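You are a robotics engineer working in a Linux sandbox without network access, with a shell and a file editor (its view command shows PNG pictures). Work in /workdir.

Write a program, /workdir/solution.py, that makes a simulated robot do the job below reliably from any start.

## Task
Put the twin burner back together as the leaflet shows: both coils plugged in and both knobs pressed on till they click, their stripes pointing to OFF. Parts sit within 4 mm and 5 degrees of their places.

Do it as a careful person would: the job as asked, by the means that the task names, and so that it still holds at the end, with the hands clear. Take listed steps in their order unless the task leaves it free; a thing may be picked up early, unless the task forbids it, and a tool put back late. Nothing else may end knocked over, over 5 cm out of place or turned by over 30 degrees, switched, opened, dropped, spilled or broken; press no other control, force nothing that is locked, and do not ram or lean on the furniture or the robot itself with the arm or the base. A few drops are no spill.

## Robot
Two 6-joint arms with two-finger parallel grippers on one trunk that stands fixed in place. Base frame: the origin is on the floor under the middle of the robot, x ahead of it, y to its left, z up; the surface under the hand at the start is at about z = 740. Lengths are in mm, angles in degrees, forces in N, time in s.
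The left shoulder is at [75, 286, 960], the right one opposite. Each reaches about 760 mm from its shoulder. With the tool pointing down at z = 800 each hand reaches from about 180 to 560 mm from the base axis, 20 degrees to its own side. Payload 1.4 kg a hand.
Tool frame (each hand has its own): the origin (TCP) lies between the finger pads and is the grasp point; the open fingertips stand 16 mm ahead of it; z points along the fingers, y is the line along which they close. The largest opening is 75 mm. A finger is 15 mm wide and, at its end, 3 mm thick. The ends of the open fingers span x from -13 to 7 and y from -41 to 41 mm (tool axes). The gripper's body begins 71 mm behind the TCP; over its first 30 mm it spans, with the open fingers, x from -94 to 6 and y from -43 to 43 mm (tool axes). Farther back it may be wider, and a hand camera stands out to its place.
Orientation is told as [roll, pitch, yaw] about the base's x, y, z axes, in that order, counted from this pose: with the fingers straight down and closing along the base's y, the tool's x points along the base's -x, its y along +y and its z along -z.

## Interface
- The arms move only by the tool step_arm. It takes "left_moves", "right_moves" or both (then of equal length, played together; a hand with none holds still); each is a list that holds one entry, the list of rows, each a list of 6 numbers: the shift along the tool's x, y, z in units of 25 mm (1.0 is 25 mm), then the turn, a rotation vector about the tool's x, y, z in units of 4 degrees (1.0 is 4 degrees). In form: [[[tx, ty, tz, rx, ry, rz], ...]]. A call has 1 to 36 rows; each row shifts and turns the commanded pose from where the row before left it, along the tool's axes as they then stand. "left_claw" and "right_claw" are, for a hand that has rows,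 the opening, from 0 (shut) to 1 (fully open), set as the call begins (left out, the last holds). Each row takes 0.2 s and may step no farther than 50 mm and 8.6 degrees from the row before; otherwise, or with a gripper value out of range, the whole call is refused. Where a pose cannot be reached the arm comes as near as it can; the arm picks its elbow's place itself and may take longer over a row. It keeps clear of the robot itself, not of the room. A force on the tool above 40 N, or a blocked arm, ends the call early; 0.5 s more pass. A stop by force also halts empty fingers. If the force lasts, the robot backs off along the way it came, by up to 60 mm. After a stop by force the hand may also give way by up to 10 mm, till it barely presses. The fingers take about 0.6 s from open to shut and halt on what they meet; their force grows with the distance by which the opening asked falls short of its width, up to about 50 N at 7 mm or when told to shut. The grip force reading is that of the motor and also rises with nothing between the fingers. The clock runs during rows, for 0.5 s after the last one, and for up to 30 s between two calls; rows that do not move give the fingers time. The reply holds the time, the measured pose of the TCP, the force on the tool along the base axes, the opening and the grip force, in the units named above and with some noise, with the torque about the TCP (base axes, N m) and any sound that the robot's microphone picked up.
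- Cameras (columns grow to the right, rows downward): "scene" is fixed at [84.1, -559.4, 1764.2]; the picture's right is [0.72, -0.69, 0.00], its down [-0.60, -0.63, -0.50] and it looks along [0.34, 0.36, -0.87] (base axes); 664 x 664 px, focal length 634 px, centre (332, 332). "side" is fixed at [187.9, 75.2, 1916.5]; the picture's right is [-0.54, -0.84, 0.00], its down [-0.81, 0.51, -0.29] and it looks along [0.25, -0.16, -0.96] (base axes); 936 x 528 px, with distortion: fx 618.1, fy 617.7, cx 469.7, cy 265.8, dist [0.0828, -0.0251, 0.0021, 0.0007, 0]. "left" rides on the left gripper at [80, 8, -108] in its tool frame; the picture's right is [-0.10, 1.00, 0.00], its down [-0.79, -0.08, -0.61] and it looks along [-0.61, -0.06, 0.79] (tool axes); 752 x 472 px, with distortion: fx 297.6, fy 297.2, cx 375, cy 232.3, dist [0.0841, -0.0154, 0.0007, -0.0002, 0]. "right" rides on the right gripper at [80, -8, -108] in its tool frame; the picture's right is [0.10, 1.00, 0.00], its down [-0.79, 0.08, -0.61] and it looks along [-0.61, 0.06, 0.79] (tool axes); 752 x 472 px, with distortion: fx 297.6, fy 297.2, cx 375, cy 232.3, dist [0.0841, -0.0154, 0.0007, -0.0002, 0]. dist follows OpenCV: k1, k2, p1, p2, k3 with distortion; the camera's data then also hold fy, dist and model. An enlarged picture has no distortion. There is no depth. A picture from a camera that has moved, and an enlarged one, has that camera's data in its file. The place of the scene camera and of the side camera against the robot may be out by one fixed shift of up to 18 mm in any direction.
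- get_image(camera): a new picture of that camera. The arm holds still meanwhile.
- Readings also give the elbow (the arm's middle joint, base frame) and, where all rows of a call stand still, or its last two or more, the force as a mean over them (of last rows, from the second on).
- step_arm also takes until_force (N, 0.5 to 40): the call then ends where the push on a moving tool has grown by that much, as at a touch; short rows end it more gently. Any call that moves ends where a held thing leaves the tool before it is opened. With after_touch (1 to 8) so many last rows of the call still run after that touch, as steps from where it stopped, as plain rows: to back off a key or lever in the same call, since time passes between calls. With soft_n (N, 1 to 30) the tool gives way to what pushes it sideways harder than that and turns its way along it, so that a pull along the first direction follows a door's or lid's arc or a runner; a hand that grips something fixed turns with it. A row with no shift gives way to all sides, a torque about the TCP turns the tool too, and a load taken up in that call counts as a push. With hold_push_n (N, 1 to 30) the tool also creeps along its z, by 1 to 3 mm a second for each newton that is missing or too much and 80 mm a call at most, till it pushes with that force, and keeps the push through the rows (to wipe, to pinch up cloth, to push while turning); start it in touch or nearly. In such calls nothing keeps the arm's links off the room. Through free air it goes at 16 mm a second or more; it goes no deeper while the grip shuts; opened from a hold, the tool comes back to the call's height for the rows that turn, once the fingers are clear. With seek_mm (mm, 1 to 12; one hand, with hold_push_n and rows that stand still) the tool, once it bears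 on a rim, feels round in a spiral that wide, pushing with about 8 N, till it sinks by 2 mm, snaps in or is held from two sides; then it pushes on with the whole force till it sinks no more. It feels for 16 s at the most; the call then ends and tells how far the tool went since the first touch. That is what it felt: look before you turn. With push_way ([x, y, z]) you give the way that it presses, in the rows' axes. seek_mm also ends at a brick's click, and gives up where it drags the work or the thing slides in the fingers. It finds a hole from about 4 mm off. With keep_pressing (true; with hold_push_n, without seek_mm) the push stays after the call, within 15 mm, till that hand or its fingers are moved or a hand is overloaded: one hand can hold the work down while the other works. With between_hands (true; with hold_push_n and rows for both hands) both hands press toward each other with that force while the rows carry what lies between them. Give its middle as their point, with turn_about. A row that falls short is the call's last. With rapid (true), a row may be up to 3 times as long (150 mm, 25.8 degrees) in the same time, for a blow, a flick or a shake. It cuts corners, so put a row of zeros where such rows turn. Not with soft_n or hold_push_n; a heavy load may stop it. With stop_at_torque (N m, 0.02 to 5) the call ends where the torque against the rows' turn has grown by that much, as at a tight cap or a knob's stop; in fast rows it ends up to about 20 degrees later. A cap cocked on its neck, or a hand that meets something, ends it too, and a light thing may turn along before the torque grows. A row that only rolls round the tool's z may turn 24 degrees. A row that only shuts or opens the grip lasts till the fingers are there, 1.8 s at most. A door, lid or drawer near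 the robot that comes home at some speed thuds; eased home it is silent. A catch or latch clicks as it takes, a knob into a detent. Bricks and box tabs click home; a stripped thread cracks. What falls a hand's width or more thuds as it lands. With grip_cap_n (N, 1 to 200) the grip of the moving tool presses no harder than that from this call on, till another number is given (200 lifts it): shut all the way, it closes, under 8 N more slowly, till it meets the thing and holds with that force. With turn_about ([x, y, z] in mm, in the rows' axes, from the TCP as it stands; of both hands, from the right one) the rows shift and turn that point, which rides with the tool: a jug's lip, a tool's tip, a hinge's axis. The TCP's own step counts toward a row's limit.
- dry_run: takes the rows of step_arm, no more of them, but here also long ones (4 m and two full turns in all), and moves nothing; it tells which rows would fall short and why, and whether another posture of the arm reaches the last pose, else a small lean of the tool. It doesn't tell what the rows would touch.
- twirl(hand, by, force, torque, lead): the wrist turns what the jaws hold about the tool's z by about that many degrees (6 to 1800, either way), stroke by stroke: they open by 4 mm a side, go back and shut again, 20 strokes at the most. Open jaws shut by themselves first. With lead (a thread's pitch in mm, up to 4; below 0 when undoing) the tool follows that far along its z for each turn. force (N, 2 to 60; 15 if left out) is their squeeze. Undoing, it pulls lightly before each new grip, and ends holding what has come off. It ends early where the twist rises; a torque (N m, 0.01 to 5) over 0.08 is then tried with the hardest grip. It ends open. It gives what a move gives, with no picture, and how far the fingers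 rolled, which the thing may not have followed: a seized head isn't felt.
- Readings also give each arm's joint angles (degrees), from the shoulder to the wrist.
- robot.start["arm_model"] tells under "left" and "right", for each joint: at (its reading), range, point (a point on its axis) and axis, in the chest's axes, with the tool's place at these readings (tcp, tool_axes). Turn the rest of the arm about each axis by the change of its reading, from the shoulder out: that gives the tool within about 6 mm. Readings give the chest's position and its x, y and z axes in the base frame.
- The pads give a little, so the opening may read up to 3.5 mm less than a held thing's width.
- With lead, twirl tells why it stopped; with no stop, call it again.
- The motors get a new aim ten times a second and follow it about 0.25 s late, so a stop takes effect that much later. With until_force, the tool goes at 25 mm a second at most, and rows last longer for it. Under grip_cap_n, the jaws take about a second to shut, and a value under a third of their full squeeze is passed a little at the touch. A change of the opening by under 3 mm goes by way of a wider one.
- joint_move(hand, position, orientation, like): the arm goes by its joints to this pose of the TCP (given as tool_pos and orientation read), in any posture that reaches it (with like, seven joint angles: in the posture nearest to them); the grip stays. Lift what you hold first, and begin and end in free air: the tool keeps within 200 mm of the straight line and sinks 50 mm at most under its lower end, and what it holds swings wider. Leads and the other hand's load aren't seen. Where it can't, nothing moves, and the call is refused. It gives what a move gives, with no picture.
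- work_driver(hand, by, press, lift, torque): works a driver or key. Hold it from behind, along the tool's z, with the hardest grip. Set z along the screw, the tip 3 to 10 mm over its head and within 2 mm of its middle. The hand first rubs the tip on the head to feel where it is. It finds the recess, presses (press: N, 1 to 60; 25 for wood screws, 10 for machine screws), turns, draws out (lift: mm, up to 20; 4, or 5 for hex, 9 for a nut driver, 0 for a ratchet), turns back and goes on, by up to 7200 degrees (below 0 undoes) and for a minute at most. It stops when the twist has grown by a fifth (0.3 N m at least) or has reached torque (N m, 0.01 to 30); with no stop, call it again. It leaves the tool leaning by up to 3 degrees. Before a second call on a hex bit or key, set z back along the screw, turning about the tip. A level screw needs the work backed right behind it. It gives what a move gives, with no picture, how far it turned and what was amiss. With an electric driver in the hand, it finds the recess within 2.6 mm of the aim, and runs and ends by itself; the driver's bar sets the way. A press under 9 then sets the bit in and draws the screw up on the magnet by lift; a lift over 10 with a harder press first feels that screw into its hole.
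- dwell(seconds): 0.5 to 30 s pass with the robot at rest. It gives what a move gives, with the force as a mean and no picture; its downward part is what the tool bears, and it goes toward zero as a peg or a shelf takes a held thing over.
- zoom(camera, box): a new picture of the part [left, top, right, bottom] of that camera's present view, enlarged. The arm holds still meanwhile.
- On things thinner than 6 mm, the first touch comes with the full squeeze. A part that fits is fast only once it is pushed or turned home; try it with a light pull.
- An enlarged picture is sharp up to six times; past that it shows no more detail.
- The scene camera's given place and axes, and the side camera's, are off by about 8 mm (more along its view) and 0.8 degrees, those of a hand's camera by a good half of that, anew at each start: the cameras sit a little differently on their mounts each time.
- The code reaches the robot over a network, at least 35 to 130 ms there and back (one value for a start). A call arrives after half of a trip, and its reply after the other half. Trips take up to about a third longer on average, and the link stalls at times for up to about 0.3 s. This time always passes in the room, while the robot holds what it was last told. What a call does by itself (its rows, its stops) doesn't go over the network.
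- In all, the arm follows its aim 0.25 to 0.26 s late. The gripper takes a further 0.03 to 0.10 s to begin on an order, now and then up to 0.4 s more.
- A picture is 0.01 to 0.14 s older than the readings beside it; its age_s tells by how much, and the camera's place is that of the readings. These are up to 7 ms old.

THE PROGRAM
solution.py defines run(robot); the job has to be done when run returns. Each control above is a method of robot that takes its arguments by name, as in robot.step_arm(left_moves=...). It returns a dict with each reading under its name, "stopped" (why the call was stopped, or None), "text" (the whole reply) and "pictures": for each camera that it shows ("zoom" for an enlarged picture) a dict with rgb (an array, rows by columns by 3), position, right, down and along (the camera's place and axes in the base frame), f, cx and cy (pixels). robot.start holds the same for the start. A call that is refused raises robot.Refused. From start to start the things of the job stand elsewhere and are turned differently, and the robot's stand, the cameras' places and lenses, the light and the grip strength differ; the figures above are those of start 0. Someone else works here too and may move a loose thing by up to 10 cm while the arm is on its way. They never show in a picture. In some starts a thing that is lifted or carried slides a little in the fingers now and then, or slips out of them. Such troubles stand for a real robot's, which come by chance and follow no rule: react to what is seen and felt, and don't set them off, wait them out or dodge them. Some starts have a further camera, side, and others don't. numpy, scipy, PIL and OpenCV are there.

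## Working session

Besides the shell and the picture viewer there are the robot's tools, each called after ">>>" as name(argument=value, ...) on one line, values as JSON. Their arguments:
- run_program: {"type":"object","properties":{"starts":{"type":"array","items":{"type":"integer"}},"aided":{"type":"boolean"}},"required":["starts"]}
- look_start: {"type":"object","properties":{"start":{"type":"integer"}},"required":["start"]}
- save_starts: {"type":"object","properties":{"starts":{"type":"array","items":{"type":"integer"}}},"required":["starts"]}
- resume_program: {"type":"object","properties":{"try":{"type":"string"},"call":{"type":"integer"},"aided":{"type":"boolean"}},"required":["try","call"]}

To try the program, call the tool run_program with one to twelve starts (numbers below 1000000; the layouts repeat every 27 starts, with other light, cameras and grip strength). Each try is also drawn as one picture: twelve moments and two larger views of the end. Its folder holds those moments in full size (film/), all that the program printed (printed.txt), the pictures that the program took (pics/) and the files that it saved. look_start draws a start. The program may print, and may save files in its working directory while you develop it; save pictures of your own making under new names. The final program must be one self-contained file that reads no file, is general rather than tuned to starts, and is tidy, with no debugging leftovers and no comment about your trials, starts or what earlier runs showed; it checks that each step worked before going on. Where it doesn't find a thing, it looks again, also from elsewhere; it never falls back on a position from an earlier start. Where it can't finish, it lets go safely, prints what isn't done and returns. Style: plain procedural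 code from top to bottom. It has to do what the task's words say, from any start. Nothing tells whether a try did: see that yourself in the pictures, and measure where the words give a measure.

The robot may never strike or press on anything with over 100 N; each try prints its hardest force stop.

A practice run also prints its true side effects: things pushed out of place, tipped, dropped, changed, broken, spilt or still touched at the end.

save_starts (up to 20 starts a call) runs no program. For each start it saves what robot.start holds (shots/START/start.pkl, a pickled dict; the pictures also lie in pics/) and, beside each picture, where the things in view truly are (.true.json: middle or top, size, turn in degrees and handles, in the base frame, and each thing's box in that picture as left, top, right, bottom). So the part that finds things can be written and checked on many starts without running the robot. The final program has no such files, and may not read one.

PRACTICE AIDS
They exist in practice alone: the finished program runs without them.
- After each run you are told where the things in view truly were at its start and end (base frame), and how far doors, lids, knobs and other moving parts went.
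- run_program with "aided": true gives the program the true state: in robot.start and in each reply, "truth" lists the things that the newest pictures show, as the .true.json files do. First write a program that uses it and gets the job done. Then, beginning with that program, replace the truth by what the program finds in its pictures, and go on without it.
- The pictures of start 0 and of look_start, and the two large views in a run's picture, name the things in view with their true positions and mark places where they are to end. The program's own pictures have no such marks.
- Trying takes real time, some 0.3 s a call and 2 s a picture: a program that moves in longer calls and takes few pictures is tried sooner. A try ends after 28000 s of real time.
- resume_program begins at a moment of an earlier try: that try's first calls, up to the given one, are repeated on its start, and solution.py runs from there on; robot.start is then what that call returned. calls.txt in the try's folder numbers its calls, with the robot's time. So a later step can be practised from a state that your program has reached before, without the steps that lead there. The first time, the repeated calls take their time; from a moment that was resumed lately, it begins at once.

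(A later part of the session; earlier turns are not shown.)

```bash
cd /workdir; ls dev; wc -l dev/p*.py solution.py; cat dev/p1_core.py
```

```text
T.py
d0_log.py
e1.py
e2.py
e3.py
e4.py
e5.py
ed.py
feas.py
gather.py
kin.py
logw.py
mk.sh
models0.py
mont.py
mov0.py
p1_core.py
p2_see.py
p3_cal.py
p4_find.py
p5_hand.py
p6_job.py
py
res.py
sv.py
tl.py
tools.py
vis.py
x0.py
x1.py
   368 dev/p1_core.py
   405 dev/p2_see.py
   109 dev/p3_cal.py
   123 dev/p4_find.py
   232 dev/p5_hand.py
   238 dev/p6_job.py
  1533 solution.py
  3008 total
"""Puts the twin burner together: drip bowls, trim rings, coils, knobs.

Things are found and measured by fitting their edges in the hand cameras' pictures.
Poses are 4 x 4 matrices in the robot's base frame, in mm.
"""
import itertools

import cv2
import numpy as np

TABLE, BOARD, DECK = 740.0, 748.0, 797.5
HANDS = ('left', 'right')


class Failure(Exception):
    """A step did not work."""


# ---------------------------------------------------------------- geometry

def unit(v):
    v = np.asarray(v, float)
    return v / (np.linalg.norm(v, axis=-1, keepdims=True) + 1e-12)


def frame(R=np.eye(3), p=(0, 0, 0)):
    T = np.eye(4)
    T[:3, :3], T[:3, 3] = R, p
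    return T


def inverse(T):
    return frame(T[:3, :3].T, -T[:3, :3].T @ T[:3, 3])


def apply(T, P):
    return np.asarray(P, float) @ T[:3, :3].T + T[:3, 3]


def turn(v):
    return cv2.Rodrigues(np.array(v, float))[0]


def turn_vector(R):
    v = np.array([R[2, 1] - R[1, 2], R[0, 2] - R[2, 0], R[1, 0] - R[0, 1]]) / 2
    sin, cos = np.linalg.norm(v), (np.trace(R) - 1) / 2
    return v * np.arctan2(sin, cos) / max(sin, 1e-12) if cos > -0.9 else cv2.Rodrigues(R)[0].ravel()


def squared_up(columns):
    u, _, vt = np.linalg.svd(np.array(columns, float).T)
    return u @ vt


def spin(yaw):
    return turn([0, 0, np.radians(yaw)])


def pointing(yaw, lean=0.0, roll=0.0):
    """Tool axes: fingers down, then leaning away from the hand's camera, which looks along yaw."""
    return spin(yaw) @ turn([0, -np.radians(lean), 0]) @ turn([np.radians(roll), 0, 0]) @ np.diag([-1.0, 1.0, -1.0])


def yaw_of(T):
    return np.degrees(np.arctan2(T[1, 0], T[0, 0]))


def tilt_of(T):
    return np.degrees(np.arccos(np.clip(T[2, 2], -1, 1)))


def wrap(angle):
    return (angle + 180) % 360 - 180


def shifted(T, by):
    return frame(T[:3, :3], T[:3, 3] + by)


def nudged(T, x, pivot):
    R = turn(np.radians(x[3:6]))
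    return frame(R, pivot - R @ pivot + x[:3]) @ T


def gap(A, B):
    """Shift (mm) and turn (degrees) that lead from pose A to pose B."""
    return np.r_[B[:3, 3] - A[:3, 3], np.degrees(turn_vector(B[:3, :3] @ A[:3, :3].T))]


def between(A, B, share):
    return nudged(A, gap(A, B) * share, A[:3, 3])


def least_squares(residuals, x, rounds=6):
    """Gauss-Newton steps in which residuals far over 2 count less."""
    for _ in range(rounds):
        r = residuals(x)
        J = np.stack([(residuals(x + 0.01 * d) - r) / 0.01 for d in np.eye(len(x))], 1)
        w = 1 / np.sqrt(1 + (r / 2) ** 2)
        x = x - np.linalg.solve(J.T @ (J * w[:, None]), J.T @ (w * r))
    return x


# ---------------------------------------------------------------- the arms

JOINTS = [0, 1, 3, 4, 5, 6]
SLACK = np.radians([0.4, 0.55, 0.5, 1.05, 0.95, 0.78])     # how far friction lets each unloaded joint trail its aim
STIFFNESS = np.array([80, 80, 80, 11, 11, 11.0])           # N m per radian
STRAIGHT = np.radians(18)                                  # the elbow's reading with the arm stretched out
LEAST_STEP = np.radians(0.3)                               # a joint that breaks loose goes at least so far
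WEIGHT = dict(bowl=1.6, ring=1.0, coil=2.9, knob=0.1)


def read_pose(reply, hand):
    roll, pitch, yaw = reply[hand + '_orientation']
    return frame(pointing(yaw, -pitch, roll), reply[hand + '_tool_pos'])


def camera_pose(picture):
    return frame(squared_up([picture['right'], picture['down'], picture['along']]), picture['position'])


def make_arm(robot, hand):
    model, picture = robot.start['arm_model'][hand], robot.start['pictures'][hand]
    chest = np.array(robot.start['chest position'], float)
    mount = inverse(read_pose(robot.start, hand)) @ camera_pose(picture)
    arm = dict(robot=robot, hand=hand, side=1 if hand == 'left' else -1,
               at=np.radians(model['at'])[JOINTS], range=np.radians(model['range'])[JOINTS],
               points=np.array(model['point'])[JOINTS] + chest, axes=unit(model['axis'])[JOINTS],
               tool=frame(squared_up(model['tool_axes']), model['tcp'] + chest),
               offset=np.zeros(6), sag=np.zeros(6),
               told_mount=mount, seen_mount=mount, mount=mount, lens=make_lens(picture), learnt=np.zeros((2, 6)),
               aim_known=True, load=None, snapped=False)
    arm['range'][2, 0] = STRAIGHT
    take_readings(arm, robot.start)
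    arm['aim'] = arm['q']
    return arm


def make_arms(robot):
    arms = [make_arm(robot, hand) for hand in HANDS]
    arms[0]['other'], arms[1]['other'] = arms[1], arms[0]
    return arms


def chain(arm, q):
    """The tool's pose and the joints' axes and points at these angles."""
    R, p, axes, points = np.eye(3), np.zeros(3), [], []
    for axis, point, angle in zip(arm['axes'], arm['points'], q - arm['at']):
        axes.append(R @ axis)
        points.append(R @ point + p)
        R = R @ turn(axis * angle)
        p = points[-1] - R @ point
    return frame(R, p) @ arm['tool'], np.array(axes), np.array(points)


def torques(axes, points, weight, place, borne_by=6):
    lever = (place - points) / 1000
    return weight * (lever[:, 0] * axes[:, 1] - lever[:, 1] * axes[:, 0]) * (np.arange(6) < borne_by)


def own_torques(T, axes, points):
    """What the arm's own weight puts on each joint."""
    return torques(axes, points, 13, points[2], 2) + torques(axes, points, 10, points[3], 3) + torques(axes, points, 10, apply(T, [-44, 0, -110]))


def true_chain(arm, q):
    """The same as the arm truly stands: each joint is off by a fixed angle and sags under its load."""
    return chain(arm, q + arm['offset'] + arm['sag'] * own_torques(*chain(arm, q)))


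def leads(arm, q):
    """How far each joint's aim must lie from it to turn it down (first row) or up, against friction and the load."""
    T, axes, points = chain(arm, q)
    load = torques(axes, points, WEIGHT[arm['load']], apply(T, arm['held'][:3, 3])) if arm['load'] else 0
    friction = SLACK + 0.15 * np.abs(own_torques(T, axes, points) + load) / STIFFNESS
    return np.array([-friction, friction]) - load / STIFFNESS + arm['learnt']


def tool_pose(arm, q=None):
    return true_chain(arm, arm['q'] if q is None else q)[0]


def jacobian(axes, points, at):
    return np.vstack([np.cross(axes, at - points).T, np.degrees(axes.T)])


def solve(arm, goal, q, kinematics=true_chain):
    """Joint readings near q that put the tool at the goal, and how far they miss it."""
    weight, limits = np.array([1, 1, 1, 3, 3, 3.0]), (np.minimum(arm['range'][:, 0], q), np.maximum(arm['range'][:, 1], q))
    for _ in range(25):
        T, axes, points = kinematics(arm, q)
        error = gap(T, goal) * weight
        if np.abs(error).max() < 0.01:
            break
        J = jacobian(axes, points, T[:3, 3]) * weight[:, None]
        step = np.linalg.solve(J.T @ J + 9 * np.eye(6), J.T @ error)
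        q = np.clip(q + step * min(1, 0.5 / np.abs(step).max()), *limits)
    return q, np.abs(error).max()


def bearing(arm, p):
    d = np.asarray(p)[:2] - arm['points'][0, :2]
    return np.degrees(np.arctan2(d[1], d[0]))


def distance(arm, p):
    return np.linalg.norm(np.asarray(p)[:2] - arm['points'][0, :2])


def posture(arm, goal, margin=5.0):
    """Joint readings for a tool pose, or None if it lies out of easy reach."""
    home, q, wrist = arm['tool'], arm['at'].copy(), apply(goal, [-44, 0, -150])
    if np.hypot(distance(arm, wrist), wrist[2] - arm['points'][1, 2]) > 630:
        return None
    swing = wrap(bearing(arm, apply(goal, [-44, 0, -200])) - bearing(arm, apply(home, [-44, 0, -200])))
    twist = wrap(np.degrees(np.arctan2(-goal[0, 1], goal[1, 1]) - np.arctan2(-home[0, 1], home[1, 1])) - swing)
    q[[0, 5]] += np.radians([swing, twist]) * np.sign(arm['axes'][[0, 5], 2])
    q[5] = np.radians(wrap(np.degrees(q[5])))
    q, miss = solve(arm, goal, np.clip(q, *arm['range'].T))
    room = np.degrees(np.minimum(q - arm['range'][:, 0], arm['range'][:, 1] - q))
    return q if miss < 0.3 and room.min() > margin and room[2] > margin + 5 else None


def take_readings(arm, reply):
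    """Joint angles that agree with both the joints' readings and the finer reading of the tool's pose."""
    hand = arm['hand']
    q = np.radians(reply[hand + '_joint angles'])[JOINTS]
    T, axes, points = chain(arm, q)
    J = jacobian(axes, points, T[:3, 3])
    arm['q'] = q + np.linalg.solve(J.T @ J + 700 * np.eye(6), J.T @ gap(T, read_pose(reply, hand)))
    arm['width'], arm['reply'] = reply[hand + '_width'], reply
    arm['snapped'] |= any(sound in str(reply.get('heard')) for sound in ('snap', 'click'))


def rows_between(A, B):
    size = gap(A, B)
    count = int(max(np.linalg.norm(size[:3]) / 48, np.linalg.norm(size[3:]) / 8.3)) + 1
    poses = [between(A, B, k / count) for k in range(count + 1)]
    steps = [inverse(a) @ b for a, b in zip(poses, poses[1:])]
    return [np.r_[T[:3, 3] / 25, np.degrees(turn_vector(T[:3, :3])) / 4].tolist() for T in steps]


def send(arm, rows, opening=None, **options):
    if opening is not None:
        options[arm['hand'] + '_claw'] = float(np.clip(opening / 75, 0, 1))
    reply = arm['robot'].step_arm(**{arm['hand'] + '_moves': [rows]}, **options)
    for each in (arm, arm['other']):
        take_readings(each, reply)
        if 'commanded pose is now the measured' in reply['text']:
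            each['aim'], each['aim_known'] = each['q'], True
    if 'out of reach' in reply['text']:
        arm['aim'], arm['aim_known'], reply['stopped'] = arm['q'], False, 'out of reach'
    return reply


def aim_at(arm, aim, **options):
    rows, arm['aim'] = rows_between(chain(arm, arm['aim'])[0], chain(arm, aim)[0]), aim
    return send(arm, rows + [[0.0] * 6] * 2, **options)


def relax(arm):
    """Takes away whatever push the arm exerts."""
    return aim_at(arm, arm['q'] + leads(arm, arm['q']).mean(0))


def checked(reply):
    if reply['stopped']:
        raise Failure('a move was cut short: %s' % reply['stopped'])
    return reply


def reset_aim(arm):
    """In free air: makes the present pose the commanded one."""
    hand, reply = arm['hand'], arm['reply']
    arm['aim'], arm['aim_known'] = arm['q'], True
    take_readings(arm, arm['robot'].joint_move(hand=hand, position=reply[hand + '_tool_pos'], orientation=reply[hand + '_orientation'],
                                               like=reply[hand + '_joint angles']))


def play(arm, path, still=2, opening=None, free=True, **options):
    """Runs through a list of joint readings, aiming ahead of each joint by what friction holds it back."""
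    before = at = arm['q']
    rows, way = [], np.zeros(6, int)
    for q in path:
        moves = np.abs(q - at) > np.radians(0.08)
        way = np.where(moves, q > at, way)
        aim = np.where(moves, q + leads(arm, q)[way, range(6)], arm['aim'])
        aim = np.clip(aim, arm['range'][:, 0] + 0.005, arm['range'][:, 1] - 0.005)
        rows += rows_between(chain(arm, arm['aim'])[0], chain(arm, aim)[0])
        arm['aim'], at = aim, np.where(moves, q, at)
    rows += [[0.0] * 6] * still
    for k in range(0, len(rows), 36):
        reply = send(arm, rows[k:k + 36], opening if k == 0 else None, **options)
        if reply['stopped']:
            return reply
    if free:
        learn_lead(arm, before, at, way)
    return reply


def learn_lead(arm, before, wanted, way):
    trail, lead, learnt = arm['aim'] - arm['q'], leads(arm, arm['q']), arm['learnt']
    learnt += 0.7 * (trail - np.clip(trail, lead[0] - 2 * LEAST_STEP, lead[1] + 2 * LEAST_STEP))
    for j, surprise in enumerate(trail - leads(arm, arm['q'])[way, range(6)]):
        slow = LEAST_STEP * 0.9 < abs(wanted[j] - before[j]) < np.radians(8)
        if slow and (abs(arm['q'][j] - before[j]) > np.radians(0.1) or (surprise > 0) == way[j]):
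            learnt[:, j] += 0.2 * surprise
            learnt[way[j], j] += 0.35 * surprise
    np.clip(learnt, -np.radians(1.2), np.radians(1.2), out=learnt)


def eased(count):
    s = np.arange(1, count + 1) / count
    return (s + s * s * (3 - 2 * s) * 2) / 3


def glide(arm, goal, step=12.0, **options):
    """Moves the tool in a straight line."""
    start, q, path = tool_pose(arm), arm['q'], []
    size = gap(start, goal)
    for share in eased(int(max(np.linalg.norm(size[:3]) / step, np.linalg.norm(size[3:]) / 4)) + 1):
        q = solve(arm, between(start, goal, share), q)[0]
        path.append(q)
    return play(arm, path, **options)


def swing(arm, q_goal, floor=0.0, **options):
    """Moves by the joints, with the tool's height changing evenly and not under the floor."""
    q_start, path = arm['q'], []
    z_start, z_goal = tool_pose(arm)[2, 3], tool_pose(arm, q_goal)[2, 3]
    poses = [tool_pose(arm, q_start + (q_goal - q_start) * s) for s in np.linspace(0, 1, 7)]
    steps = np.array([gap(a, b) for a, b in zip(poses, poses[1:])])
    count = int(max(np.linalg.norm(steps[:, :3], axis=1).sum() / 33, np.linalg.norm(steps[:, 3:], axis=1).sum() / 6)) + 2
    for share in eased(count)[:-1]:
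        q = q_start + (q_goal - q_start) * share
        T = tool_pose(arm, q)
        T[2, 3] = max(z_start + (z_goal - z_start) * share, floor)
        path.append(solve(arm, T, q)[0])
    return play(arm, path + [q_goal], **options)


def miss_of(arm, goal, point, weight):
    return gap(tool_pose(arm) @ frame(p=point), goal @ frame(p=point)) * weight


def settle(arm, goal, point, weight, within, tries):
    """Brings a point of the tool to its goal by steps of the few joints that serve best."""
    for _ in range(tries):
        error = miss_of(arm, goal, point, weight)
        if np.linalg.norm(error) < within:
            break
        T, axes, points = true_chain(arm, arm['q'])
        J = jacobian(axes, points, apply(T, point)) * np.array(weight)[:, None]
        best, least = None, 0.9 * error @ error
        for used in map(np.array, itertools.product((0, 1), repeat=6)):
            step = np.linalg.solve((J * used).T @ (J * used) + 100 * np.eye(6), (J * used).T @ error)
            step = used * np.sign(step) * np.maximum(np.abs(step), LEAST_STEP)
            cost = np.sum((error - J @ step) ** 2) + np.sum((J * used * np.radians(0.1)) ** 2)
            if cost < least:
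                best, least = step, cost
        if best is None:
            break
        checked(play(arm, [arm['q'] + best]))


def set_opening(arm, opening, rows=4, **options):
    return send(arm, [[0.0] * 6] * rows, opening, **options)
```

```bash
cd /workdir; cat dev/p2_see.py dev/p3_cal.py
```

```text
# ---------------------------------------------------------------- pictures

def make_lens(picture):
    return dict(f=np.array([picture['f'], picture.get('fy', picture['f'])]), dist=picture.get('dist'),
                centre=np.array([picture['cx'], picture['cy']]) - 0.5, size=picture['rgb'].shape[1::-1])


def project(view, P):
    X = (np.asarray(P, float) - view['pose'][:3, 3]) @ view['pose'][:3, :3]
    u = X[..., :2] / np.maximum(X[..., 2:], 1e-3)
    if view['dist'] is not None:
        k1, k2, p1, p2, _ = view['dist']
        x, y = u[..., 0], u[..., 1]
        r2 = np.minimum(x * x + y * y, 3.0)
        k = 1 + r2 * (k1 + r2 * k2)
        u = np.stack([x * k + 2 * p1 * x * y + p2 * (r2 + 2 * x * x), y * k + p1 * (r2 + 2 * y * y) + 2 * p2 * x * y], -1)
    return np.clip(u * view['f'] + view['centre'], -1e5, 1e5)


def sample(image, u, mode=cv2.INTER_LINEAR):
    return cv2.remap(image, u[..., 0].astype(np.float32), u[..., 1].astype(np.float32), mode)


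def is_free(view, u):
    return sample(view['free'], u if u.ndim == 3 else u[:, None], cv2.INTER_NEAREST).reshape(u.shape[:-1]) > 0


def without(view, T, solids, margin=1.0):
    """The view with the places blanked that these convex solids hide."""
    hidden = np.zeros_like(view['free'])
    for solid in solids:
        P = apply(T, solid)
        depth = apply(inverse(view['pose']), P)[:, 2] - 10
        front, back = P[depth > 0], P[depth <= 0]
        share = depth[depth > 0, None] / (depth[depth > 0, None] - depth[depth <= 0])
        P = np.vstack([front, (front[:, None] + share[..., None] * (back - front[:, None])).reshape(-1, 3)])
        if len(P):
            cv2.fillConvexPoly(hidden, cv2.convexHull(project(view, P).astype(np.int32)), 1)
    pixels = int(margin * view['f'][0] / 140)
    return dict(view, free=view['free'] & (1 - cv2.dilate(hidden, np.ones((2 * pixels + 1,) * 2, np.uint8))))


def gripper_solids(width):
    tip = [[4, 0, 16], [4, 3, 16], [-9, 0, 16], [-9, 3, 16], [4, 7, -6], [7, 10, -22], [7, 0, -22], [-42, 0, -22]]
    root = [[7, 10, -22], [7, 0, -22], [-42, 0, -22], [-85, 0, -58], [7, 0, -58], [7, 25, -52], [7, 25, -62], [-20, 25, -62]]
    body = list(itertools.product((7, -85), (-44, 44), (-61, -80)))
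    return [np.add(part, [0, width / 2, 0]) * [1, side, 1] for part in (tip, root) for side in (1, -1)] + [body]


def make_view(arm, picture):
    q = solve(arm, camera_pose(picture) @ inverse(arm['told_mount']), arm['q'], chain)[0]
    tool = tool_pose(arm, q)
    view = dict(make_lens(picture), q=q, tool=tool, pose=tool @ arm['mount'],
                rgb=cv2.GaussianBlur(picture['rgb'].astype(np.float32), (0, 0), 0.7),
                free=np.ones(picture['rgb'].shape[:2], np.uint8))
    return without(view, tool, gripper_solids(arm['width']))


def look(arm):
    return make_view(arm, arm['robot'].get_image(camera=arm['hand'])['pictures'][arm['hand']])


def look_closely(arm, points):
    """An enlarged picture of the part of the view that holds these points."""
    size = np.array(arm['lens']['size'], float)
    u = np.clip(project(dict(arm['lens'], pose=tool_pose(arm) @ arm['mount']), points), 0, size)
    half = size * np.clip(np.max(np.ptp(u, axis=0) / size) / 2, 1 / 10, 0.49)
    middle = np.clip((u.min(0) + u.max(0)) / 2, half, size - half)
    box = np.r_[middle - half, middle + half].astype(int).tolist()
    return make_view(arm, arm['robot'].zoom(camera=arm['hand'], box=box)['pictures']['zoom'])


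def from_above(view, middle, half, mm=2.0):
    """The view redrawn as if the camera, where it stands, looked straight down on a level patch."""
    eye, size = view['pose'][:3, 3], (np.array(half[::-1]) * 2 / mm).astype(int)
    columns, rows = np.meshgrid(np.arange(size[0]) - size[0] / 2, np.arange(size[1]) - size[1] / 2)
    P = np.array(middle) - np.stack([rows * mm, columns * mm, 0 * rows], -1)
    u, X = project(view, P), apply(inverse(view['pose']), P)
    return dict(pose=frame(np.array([[0, -1, 0], [-1, 0, 0], [0, 0, -1]]), eye), f=np.full(2, (eye[2] - middle[2]) / mm), dist=None,
                centre=size / 2 + (np.array(middle) - eye)[1::-1] / mm, rgb=sample(view['rgb'], u),
                free=(is_free(view, u) & (X[..., 2] > 0.5 * np.linalg.norm(X, axis=-1))).astype(np.uint8))


# ---------------------------------------------------------------- edge models
# An edge is a row: point, direction, side, kind. Its kind tells what rises towards that side:
# anything either way, the brightest colour channel, the dimmest one, or the saturation.

ANY, BRIGHT, PALE, VIVID = range(4)
UP = np.array([0.0, 0.0, 1.0])


def shades(rgb):
    most, least = np.maximum(np.maximum(rgb[..., 0], rgb[..., 1]), rgb[..., 2]), np.minimum(np.minimum(rgb[..., 0], rgb[..., 1]), rgb[..., 2])
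    return most, least, 200 * (most - least) / (most + 20)


def edges(P, along, side, kind):
    return np.c_[P, np.broadcast_to(along, P.shape), np.broadcast_to(side, P.shape), np.full(len(P), kind)]


def rays(count):
    angle = np.arange(count) * 2 * np.pi / count
    return np.c_[np.cos(angle), np.sin(angle), np.zeros(count)]


def circle(centre, radius, sign, kind, count=72):
    out = rays(count)
    return edges(centre + radius * out, np.cross(UP, out), sign * out, kind)


def segment(a, b, side, kind, count):
    a, b = np.array(a, float), np.array(b, float)
    return edges(a + (b - a) * ((np.arange(count) + 0.5) / count)[:, None], unit(b - a), side, kind)


def tube(E, radius, eye, kind):
    """The two outlines of a dark tube around a line of edges."""
    across = unit(np.cross(E[:, 3:6], E[:, :3] - eye))
    return np.vstack([edges(E[:, :3] + s * radius * across, E[:, 3:6], s * across, kind) for s in (1, -1)])


def rod(a, b, radius, eye, kind, count):
    return tube(segment(a, b, 0, kind, count), radius, eye, kind)


def drum(*profile):
    return np.vstack([rays(32) * radius + UP * height for radius, height in profile])


def brick(xs, ys, zs):
    return np.array(list(itertools.product(xs, ys, zs)), float)


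def flattened(P, eye):
    ahead = unit(-eye)
    right = unit(np.cross(ahead, [0.31, 0.95, 0.02]))
    X = (P - eye) @ np.array([right, np.cross(ahead, right), ahead]).T
    return (X[:, :2] / X[:, 2:] * np.linalg.norm(eye)).astype(np.float32)


def clear_of(E, solids, eye, margin=0.4):
    """Those edges that are seen beside the solids, not before or behind them."""
    u = flattened(E[:, :3], eye)
    keep = np.ones(len(E), bool)
    for solid in solids:
        hull = cv2.convexHull(flattened(solid, eye))[:, 0]
        out = unit(np.roll(hull, -1, 0) - hull) @ [[0, -1], [1, 0]]
        keep &= np.max(np.sum((u[:, None] - hull) * out, 2), 1) > margin
    return E[keep]


def outline(solid, eye, kind, count):
    flat = flattened(solid, eye)
    order = cv2.convexHull(flat, returnPoints=False)[:, 0]
    after = np.roll(order, -1)
    length = np.linalg.norm(flat[after] - flat[order], axis=1)
    way = (np.arange(count) + 0.5) / count * length.sum()
    k = np.searchsorted(np.cumsum(length), way)
    along = solid[after[k]] - solid[order[k]]
    P = solid[after[k]] - along * ((np.cumsum(length)[k] - way) / length[k])[:, None]
    side = unit(np.cross(along, P - eye))
    return edges(P, unit(along), side * np.sign(np.sum(side * (P - solid.mean(0)), 1))[:, None], kind)


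def finger_edges(width):
    z = [15.3, 10, 2, -6, -14, -22, -30]
    outer = np.c_[[4, 3.7, 3.85, 3.65, 5.6, 6.5, 6.7], [2.84, 3.97, 5.27, 6.83, 7.2, 9.5, 12.75], z]
    inner = np.c_[[-9, -13.8, -20.4, -27.5, -34.6, -41.3, -48.5], [0.1, 0.1, 0.05, 0.5, 1, 1.4, 2], z]
    tip = np.array([[4, 0.5, 16], [4, 1.9, 16]])
    E = []
    for s in (1, -1):
        for line, side in ((outer, [0, s, 0]), (inner, [0, -s, 0]), (tip, UP)):
            line = (line + [0, width / 2, 0]) * [1, s, 1]
            E += [segment(a, b, side, BRIGHT, 6) for a, b in zip(line, line[1:])]
    return np.vstack(E)


# The burner's frame: on the deck, midway between the wells, x towards the terminal blocks and OFF.
# The parts' frames: in the middle of their undersides, x towards the prongs or the stripe.
BASE = dict(well_y=100.8, well_r=69.3, stem_x=-88.6, stem_y=31.3, stem_r=2.95, stem_h=13.0, block_x=99.2, block_d=21.4,
            block_w=22.0, block_h=21.7, hole_y=12.0, hole_z=15.5, hole_w=2.9, hole_h=2.7, near=-121.0, far=122.3, end=195.0)
BOWL = dict(r=77.5, rim_z=22.0, h=23.0, lip=66.4, lip_z=21.9, hole=19.9, hole_z=1.3)
RING = dict(r=86.0, top_r=82.9, h=8.0, inner=67.9)
COIL = dict(r0=33.2, pitch=11.75, tube=3.7, z=11.2, hub_r=13.0, hub_h=13.6, leg_r=80.5, leg_h=6.9, leg_w=1.25,
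            plate_x0=86.0, plate_x1=96.0, plate_w=15.6, plate_h=10.5, lead_y=12.0, lead_z=7.3, lead_r=3.0, prong_r=1.5, tip=112.0)
KNOB = dict(r=17.0, rim=7.0, top_r=15.6, skirt=8.8, long=16.1, thick=5.9, h=22.2, round=1.7, stripe0=1.9, stripe1=14.6, stripe_w=1.55)


def block_edges(side):
    d = BASE
    x, y, w, h = d['block_x'], side * d['well_y'], d['block_w'], d['block_h']
    E = [segment([x + depth, y - w + 1, h], [x + depth, y + w - 1, h], UP, ANY, 12) for depth in (0, d['block_d'])]
    for s in (1, -1):
        E.append(segment([x, y + s * w, 2], [x, y + s * w, h - 1], [0, s, 0], ANY, 6))
        E.append(segment([x + 1, y + s * w, h], [x + d['block_d'] - 1, y + s * w, h], [0, s, 0], ANY, 6))
        hole = np.array([x, y + s * d['hole_y'], d['hole_z']])
        for out, along, size in ((np.array([0, 1, 0]), UP, d['hole_w']), (UP, np.array([0, 1, 0]), d['hole_h'])):
            E += [segment(hole + k * size * out - 1.8 * along, hole + k * size * out + 1.8 * along, k * out, BRIGHT, 3) for k in (1, -1)]
    return np.vstack(E)


def stem_edges(side, eye, count=6):
    foot = np.array([BASE['stem_x'], side * BASE['stem_y'], 0])
    return rod(foot + 1.5 * UP, foot + 10 * UP, BASE['stem_r'], eye, PALE, count)


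def deck_edges(eye):
    near, far, end, E = BASE['near'] + 3, BASE['far'] - 3, BASE['end'] - 3, []
    for a, b, out in (([near, -185], [near, 185], [-1, 0, 0]), ([far, -70], [far, 70], [1, 0, 0]),
                      ([-115, end], [115, end], [0, 1, 0]), ([-115, -end], [115, -end], [0, -1, 0])):
        if (eye - np.r_[a, 0]) @ out < -8:
            sides = rod(np.r_[a, -3], np.r_[b, -3], 3, eye, PALE, 30)
            E.append(sides[sides[:, 6:9] @ (out + UP) > 0] * [1, 1, 1, 1, 1, 1, -1, -1, -1, 1])
    return np.vstack(E)


def base_edges(eye, wells=(1, -1), stems=(1, -1)):
    return np.vstack([deck_edges(eye), block_edges(1), block_edges(-1)] + [stem_edges(s, eye) for s in stems]
                     + [circle([0, s * BASE['well_y'], 0], BASE['well_r'], 1, BRIGHT) for s in wells])


def bowl_edges(eye, kind=VIVID):
    d = BOWL
    return np.vstack([circle(UP * d['rim_z'], d['r'], 1, kind), circle(UP * d['lip_z'], d['lip'], 1, ANY, 24),
                      circle(UP * d['hole_z'], d['hole'], -1, kind, 36)])


def ring_edges(eye, kind=VIVID):
    d = RING
    return np.vstack([circle(UP * d['h'], d['top_r'], 1, kind), circle(UP * d['h'], d['inner'], -1, kind)])


def coil_solids():
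    d = COIL
    return [drum((d['hub_r'], 0), (d['hub_r'], d['hub_h'])), brick((d['plate_x0'], d['plate_x1']), (d['plate_w'], -d['plate_w']), (4, d['plate_h']))]


def coil_edges(eye, kind=VIVID):
    d = COIL
    angle = np.radians(np.arange(28, 1050, 7.5))
    out = np.c_[np.cos(angle), np.sin(angle), 0 * angle]
    radius = d['r0'] + d['pitch'] * angle[:, None] / 2 / np.pi
    spiral = edges(out * radius + UP * d['z'], np.cross(UP, out) + out * d['pitch'] / 2 / np.pi / radius, 0, kind)
    outer, inner = np.split(tube(spiral, d['tube'], eye, kind), 2)
    if outer[0, 6:9] @ out[0] < 0:
        outer, inner = inner, outer
    apart = d['pitch'] * np.sum(outer[:, 6:9] * out, 1) > 2 * d['tube'] + 1.5
    E = [outer[apart | (angle > angle[-1] - 2 * np.pi)], inner[apart | (angle < angle[0] + 2 * np.pi)]]
    steel = kind if kind == VIVID else ANY
    E.append(circle(UP * d['hub_h'], d['hub_r'], 1, steel, 24))
    for along in rays(6)[1::2]:
        for across in (np.cross(UP, along), np.cross(along, UP)):
            top = UP * d['leg_h'] + across * d['leg_w']
            E += [segment(top + a * along, top + b * along, across, steel, 3) for a, b in ((17, 26), (73, d['leg_r'] - 1))]
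    x0, x1, w, h = d['plate_x0'], d['plate_x1'], d['plate_w'], d['plate_h']
    E += [segment([x, -8, h], [x, 8, h], [s, 0, 0], steel, 6) for x, s in ((x0, -1), (x1, 1))]
    for s in (1, -1):
        lead = np.array([0, s * d['lead_y'], d['lead_z']])
        E.append(segment([x0, s * w, h], [x1, s * w, h], [0, s, 0], steel, 4))
        E.append(rod(lead + [77, 0, 0], lead + [x0 - 2, 0, 0], d['lead_r'], eye, kind, 3))
        prong = rod(lead + [x1 + 1, 0, 0], lead + [d['tip'] - 4, 0, 0], d['prong_r'], eye, steel, 4)
        E.append(clear_of(prong, coil_solids()[1:], eye))
    return np.vstack(E)


def knob_solids():
    d = KNOB
    long, thick, h, r = d['long'], d['thick'], d['h'], d['round']
    fin = [brick((a, -a), (b, -b), (d['skirt'], top)) for a, b, top in ((long, thick - r, h - r), (long - r, thick, h - r), (long - r, thick - r, h))]
    return [drum((d['r'], 0), (d['r'], d['rim']), (d['top_r'], d['skirt'])), np.vstack(fin)]


def stripe_edges():
    a, b, w, h = KNOB['stripe0'], KNOB['stripe1'], KNOB['stripe_w'], KNOB['h']
    return np.vstack([segment([a, s * w, h], [b, s * w, h], [0, -s, 0], PALE, 8) for s in (1, -1)]
                     + [segment([x, -w * 0.8, h], [x, w * 0.8, h], [s, 0, 0], PALE, 3) for x, s in ((a, 1), (b, -1))])


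def knob_edges(eye, kind=VIVID):
    """On coloured ground a knob is a dark shape; over the white deck its walls mirror the light and stand out from its top."""
    d, (skirt, fin) = KNOB, knob_solids()
    dark = BRIGHT if kind == VIVID else ANY
    E = [clear_of(outline(skirt, eye, dark, 64), [fin], eye), clear_of(outline(fin, eye, dark, 56), [skirt], eye), stripe_edges()]
    if kind != VIVID:
        rim = circle(UP * d['rim'], d['r'], 1, BRIGHT, 64)
        E.append(rim[np.sum(rim[:, 6:8] * unit(eye - rim[:, :3])[:, :2], 1) > 0.2])
        for s in (1, -1):
            if s * unit(eye)[0] > 0.3:
                E += [segment([s * (d['long'] - 1), y, 11], [s * (d['long'] - 1), y, 19], [0, y, 0], ANY, 5) for y in (-5.6, 5.6)]
                E.append(segment([s * d['long'], -4, d['skirt']], [s * d['long'], 4, d['skirt']], UP, ANY, 5))
    return np.vstack(E)


EDGES = dict(bowl=bowl_edges, ring=ring_edges, coil=coil_edges, knob=knob_edges)


# ---------------------------------------------------------------- fitting models to pictures

def edge_pixels(view, T, E):
    P = apply(T, E[:, :3])
    u = project(view, P)
    along = unit(project(view, P + 0.1 * E[:, 3:6] @ T[:3, :3].T) - u)
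    normal = np.c_[-along[:, 1], along[:, 0]]
    side = project(view, P + 0.1 * E[:, 6:9] @ T[:3, :3].T) - u
    return u, normal * np.where(np.sum(normal * side, 1) < 0, -1, 1)[:, None]


def edge_candidates(view, u, normal, kind, reach):
    """For each model edge: how far off the three best picture edges lie across it, and their strength."""
    steps = np.arange(-int(reach) - 3, int(reach) + 4)
    at = u[:, None] + steps[None, :, None] * normal[:, None]
    profile = sum(sample(view['rgb'], at + k * normal[:, None, ::-1] * [-1, 1]) for k in (-1.5, 0, 1.5)) / 3
    rise = lambda p: (p[:, 2:] - p[:, :-2]) / 2
    layers = shades(profile)
    slope = np.choose(kind[:, None].astype(int), [np.sqrt(np.mean(rise(profile) ** 2, 2))] + [rise(layer) for layer in layers])
    free = is_free(view, at)
    a, b, c = slope[:, :-2], slope[:, 1:-1], slope[:, 2:]
    strength = b / np.where(kind[:, None] == VIVID, 1.3, np.sqrt(0.1 + layers[0][:, 2:-2] / 120))
    strength *= (b > a) & (b >= c) & (strength > 1.5) & free[:, :-4] & free[:, 4:]
    offset = steps[2:-2] + 0.5 * (a - c) / np.minimum(a - 2 * b + c, -1e-6)
    offset += (kind[:, None] == VIVID) * 0.6 * np.log((layers[0][:, 4:] + 20) / (layers[0][:, :-4] + 20))    # blur spreads the brighter side's colour
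    best = np.argsort(-strength, 1)[:, :3]
    strength = np.take_along_axis(strength, best, 1)
    strength[strength < 0.25 * strength[:, :1]] = 0
    return np.where(strength > 0, np.take_along_axis(offset, best, 1), 1e3), strength


def fit(model, views, guess, spread, reaches=(12, 6, 3), pivot=(0, 0, 0), start=None):
    """Refines a pose, known within spread (mm and degrees), till the model's edges lie on the pictures' edges."""
    pivot, prior = apply(guess, pivot), np.diag(1 / np.square(np.array(spread, float)))
    x = np.zeros(6) if start is None else gap(frame(guess[:3, :3], pivot), frame(start[:3, :3], apply(start @ inverse(guess), pivot)))
    for reach in reaches:
        T, found = nudged(guess, x, pivot), []
        for view in views:
            E = model(apply(inverse(T), view['pose'][:3, 3]))
            E = E[is_free(view, project(view, apply(T, E[:, :3])))]
            if len(E):
                u, normal = edge_pixels(view, T, E)
                J = [np.sum(normal * (project(view, apply(nudged(guess, x + d, pivot), E[:, :3])) - u), 1) for d in 0.01 * np.eye(6)]
                found.append((np.stack(J, 1) / 0.01, *edge_candidates(view, u, normal, E[:, 9], reach)))
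        if not found:
            return dict(pose=T, share=0.0, count=0, info=prior)
        J, offsets, strength = (np.vstack(part) for part in zip(*found))
        step, rows = np.zeros(6), range(len(J))
        for scale in np.geomspace(max(reach * 0.6, 1), max(reach * 0.2, 0.7), 8):
            weight = np.minimum(strength / 8, 1) / (1 + ((offsets - (J @ step)[:, None]) / scale) ** 2) ** 2
            offset, weight = offsets[rows, weight.argmax(1)], weight.max(1) / (4 * scale ** 2)
            info = J.T @ (J * weight[:, None]) + prior
            step = np.linalg.solve(info, J.T @ (weight * offset) - prior @ x)
        x = x + step
    hit = np.abs(offset - J @ step) < max(1.2, reach * 0.4)
    return dict(pose=nudged(guess, x, pivot), share=hit.mean(), count=int(hit.sum()), info=info)


def slope_maps(rgb, free, blur):
    """For each kind of edge and 16 directions: how well each pixel shows such an edge."""
    most, least, vivid = shades(rgb)
    inside = cv2.erode(free, np.ones((3, 3), np.uint8), iterations=int(blur) + 1)
    maps = {}
    for kind, layer in ((BRIGHT, 9.2 * most ** 0.6), (PALE, 9.2 * least ** 0.6), (VIVID, vivid)):
        layer = cv2.GaussianBlur(layer, (0, 0), blur)
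        gx, gy = (cv2.Sobel(layer, cv2.CV_32F, 1 - k, k) * inside * blur / 3.2 for k in (0, 1))
        size = np.hypot(gx, gy) + 1e-3
        for k, (x, y, _) in enumerate(rays(16)[:8].astype(np.float32)):
            cos = (gx * x + gy * y) / size
            maps[kind, k] = cos * cos * cos * size / (size + 18)
            maps[kind, k + 8] = -maps[kind, k]
    for k in range(8):
        maps[ANY, k] = maps[ANY, k + 8] = np.maximum(np.abs(maps[BRIGHT, k]), np.abs(maps[PALE, k])) - 0.15 * inside
    return maps


def match(maps, u, normal, kind, span):
    """The mean support for edges at pixels u under every shift of up to span (columns, rows)."""
    height, width = maps[ANY, 0].shape
    score = np.zeros((2 * span[1] + 1, 2 * span[0] + 1), np.float32)
    way = np.round(np.arctan2(normal[:, 1], normal[:, 0]) * 8 / np.pi).astype(int) % 16
    for (x, y), k, w in zip(np.round(u).astype(int) - span, kind.astype(int), way):
        part = maps[k, w][max(y, 0):max(y + len(score), 0), max(x, 0):max(x + score.shape[1], 0)]
        score[max(-y, 0):max(-y, 0) + part.shape[0], max(-x, 0):max(-x, 0) + part.shape[1]] += part
    return score / max(len(u), 1)


def peaks(score, count, apart):
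    score, found = score.copy(), []
    for _ in range(count):
        _, value, _, at = cv2.minMaxLoc(score)
        found.append((value, np.array(at) - np.array(score.shape[::-1]) // 2))
        cv2.circle(score, at, int(apart), -1, -1)
    return found


def snap(model, view, guesses, span, count=1, blur=2.0, maps=None, apart=10):
    """Slides guessed poses across the picture by up to span mm; gives the best (score, pose) pairs."""
    maps, found = maps or slope_maps(view['rgb'], view['free'], blur), []
    eye = view['pose'][:3, 3]
    for T in guesses:
        E = model(apply(inverse(T), eye))
        u, normal = edge_pixels(view, T, E)
        scale = apply(inverse(view['pose']), T[:3, 3])[2] / view['f']
        for value, at in peaks(match(maps, u, normal, E[:, 9], np.minimum(span / scale, 400).astype(int)), count, apart):
            found.append((value, shifted(T, view['pose'][:3, :2] @ (at * scale))))
    return sorted(found, key=lambda pair: -pair[0])[:count]


# ---------------------------------------------------------------- learning where the cameras and the arms truly are

LOOSE = (30, 30, 30, 5, 5, 5)
CALIBRATION_POSES = [(-55, 60, 190, -25, 0), (-70, -20, 130, -5, -4), (60, 130, 140, -125, -4), (-60, 240, 150, -30, -4), (-70, 90, 125, -40, 25),
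                     (170, 190, 130, -105, 0), (-10, 110, 160, -70, -4), (-50, 130, 180, 5, 0), (0, 200, 170, -85, 0)]


def viewpoint(arm, target, away, twist=0.0, lean=-15, off=20.0):
    """The most upright posture from which the camera sees the target, off degrees from the fingers' way."""
    for lean in range(lean, 50, 4):
        R = pointing(bearing(arm, target) + twist * arm['side'], lean)
        ray = R @ [-np.sin(np.radians(off)), 0, np.cos(np.radians(off))]
        T = frame(R, np.array(target) - ray * away - R @ arm['mount'][:3, 3])
        q = posture(arm, T) if T[0, 3] > 190 and T[2, 3] > 850 else None
        if q is not None:
            return q
    return None


def parking(arm):
    return frame(pointing(20 * arm['side']), [290, 400 * arm['side'], 960])


def park(arm):
    swing(arm, posture(arm, parking(arm)), still=0)


def measure_mount(arm, views):
    """Finds the camera's true place on the hand from the outline of the open fingers."""
    rgb = np.max([view['rgb'] for view in views], 0)
    view = dict(arm['lens'], pose=arm['told_mount'], rgb=255 * (rgb / 255) ** 0.55, free=np.ones(rgb.shape[:2], np.uint8))
    model, eye = (lambda _: finger_edges(75)), arm['told_mount'][:3, 3]
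    guesses = [frame(p=arm['told_mount'][:3, 2] * depth) for depth in range(-14, 15, 2)]
    found = fit(model, [view], np.eye(4), (6, 6, 6, 0.4, 0.4, 0.4), (4, 3, 2, 2), eye, snap(model, view, guesses, 9, blur=1.2)[0][1])
    if found['share'] > 0.6:
        arm['mount'] = arm['seen_mount'] = inverse(found['pose']) @ arm['told_mount']
    return found['share'] > 0.6


def discover_base(view):
    """Finds the burner, by its two wells, in a view whose pose is only roughly known."""
    middle = np.array([380.0, 0, DECK])
    well = lambda _: circle([0, 0, 0], BASE['well_r'], 1, BRIGHT)
    wells = []
    for _, T in snap(well, from_above(view, middle, (330, 450)), [frame(p=middle + dz * UP) for dz in (-25, 0, 25)], 450, 12, 2.5):
        found = fit(well, [view], T, (20, 20, 20, 2, 2, 0.01), (8, 5, 3))
        if found['share'] > 0.4 and all(np.linalg.norm(found['pose'][:2, 3] - other[:2]) > 40 for other in wells):
            wells.append(found['pose'][:3, 3])
    fits = [fit(base_edges, [view], frame(spin(np.degrees(np.arctan2(b[0] - a[0], a[1] - b[1]))), (a + b) / 2), LOOSE, (12, 8, 5, 3, 2))
            for a, b in itertools.permutations(wells, 2) if abs(np.linalg.norm(a - b) - 2 * BASE['well_y']) < 30]
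    return max(fits, key=lambda found: found['share'], default=dict(share=0.0))


def sight_base(view, guess):
    found = dict(share=0.0)
    if guess is not None:
        guesses = [nudged(guess, [0, 0, dz, 0, 0, yaw], guess[:3, 3]) for dz in (-12, 0, 12) for yaw in (-4, 0, 4)]
        start = snap(base_edges, from_above(view, guess[:3, 3], (230, 290)), guesses, 60)[0][1]
        found = fit(base_edges, [view], start, LOOSE, (12, 8, 5, 3, 2))
    return found if found['share'] > 0.7 else discover_base(view)


def fit_arms(arms, sightings, base):
    """Sets the joints' offsets and sags so that all sightings of the burner agree; gives the burner's pose."""
    prior = np.r_[[2.5, 2.5, 2.5, 2.5, 2.5, 4], [0.15, 0.2, 0.6], [0.5] * 3, [0.25] * 3]

    def residuals(x):
        for arm, own in zip(arms, x[3:].reshape(len(arms), -1)):
            arm['offset'], arm['sag'] = np.radians(own[:6]), np.radians(np.r_[0, own[6:9] + [0.05, 0.2, 0.6], 0, 0])
            arm['mount'] = nudged(arm['seen_mount'], own[9:], np.zeros(3))
        pose = frame(spin(x[2]), [x[0], x[1], DECK])
        return np.concatenate([weight @ gap(pose, tool_pose(arm, q) @ arm['mount'] @ seen) for arm, q, seen, weight in sightings]
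                              + [x[3:] / np.tile(prior, len(arms))])

    x = least_squares(residuals, np.r_[base[:2, 3], yaw_of(base), np.zeros(len(prior) * len(arms))], 5)
    residuals(x)
    return frame(spin(x[2]), [x[0], x[1], DECK])


def calibrate(cell):
    """Each hand looks at the burner from several sides; that shows where it stands and how each arm errs."""
    arms, sightings, base = cell['arms'], [], None
    for arm in arms:
        park(arm)
    for arm in arms:
        views, count, knows_mount = [], 0, False
        for x, y, z, yaw, lean in CALIBRATION_POSES:
            middle = np.array([350, 0, DECK]) if base is None else base[:3, 3]
            place = middle + [x, y * arm['side'], z]
            postures = (posture(arm, frame(pointing(yaw * arm['side'], lean + more), place)) for more in range(0, 20, 4))
            q = next((q for q in postures if q is not None), None)
            if q is None or (count >= 6 and knows_mount):
                continue
            swing(arm, q, still=3, opening=75)
            views.append(look(arm))
            found = sight_base(views[-1], base)
            if found['share'] > 0.6:
                doubt = 4 * np.linalg.inv(found['info']) + np.diag(np.square([0.7, 0.7, 0.7, 0.15, 0.15, 0.15]))
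                sightings.append((arm, views[-1]['q'], inverse(views[-1]['pose']) @ found['pose'], np.linalg.inv(np.linalg.cholesky(doubt))))
                count += 1
            knows_mount = measure_mount(arm, views) or knows_mount
            if sightings:
                base = fit_arms(arms, sightings, found['pose'] if base is None else base)
        park(arm)
        if count < 3 or not knows_mount:
            raise Failure('the %s hand did not see the burner well enough' % arm['hand'])
    cell['base'] = base
```

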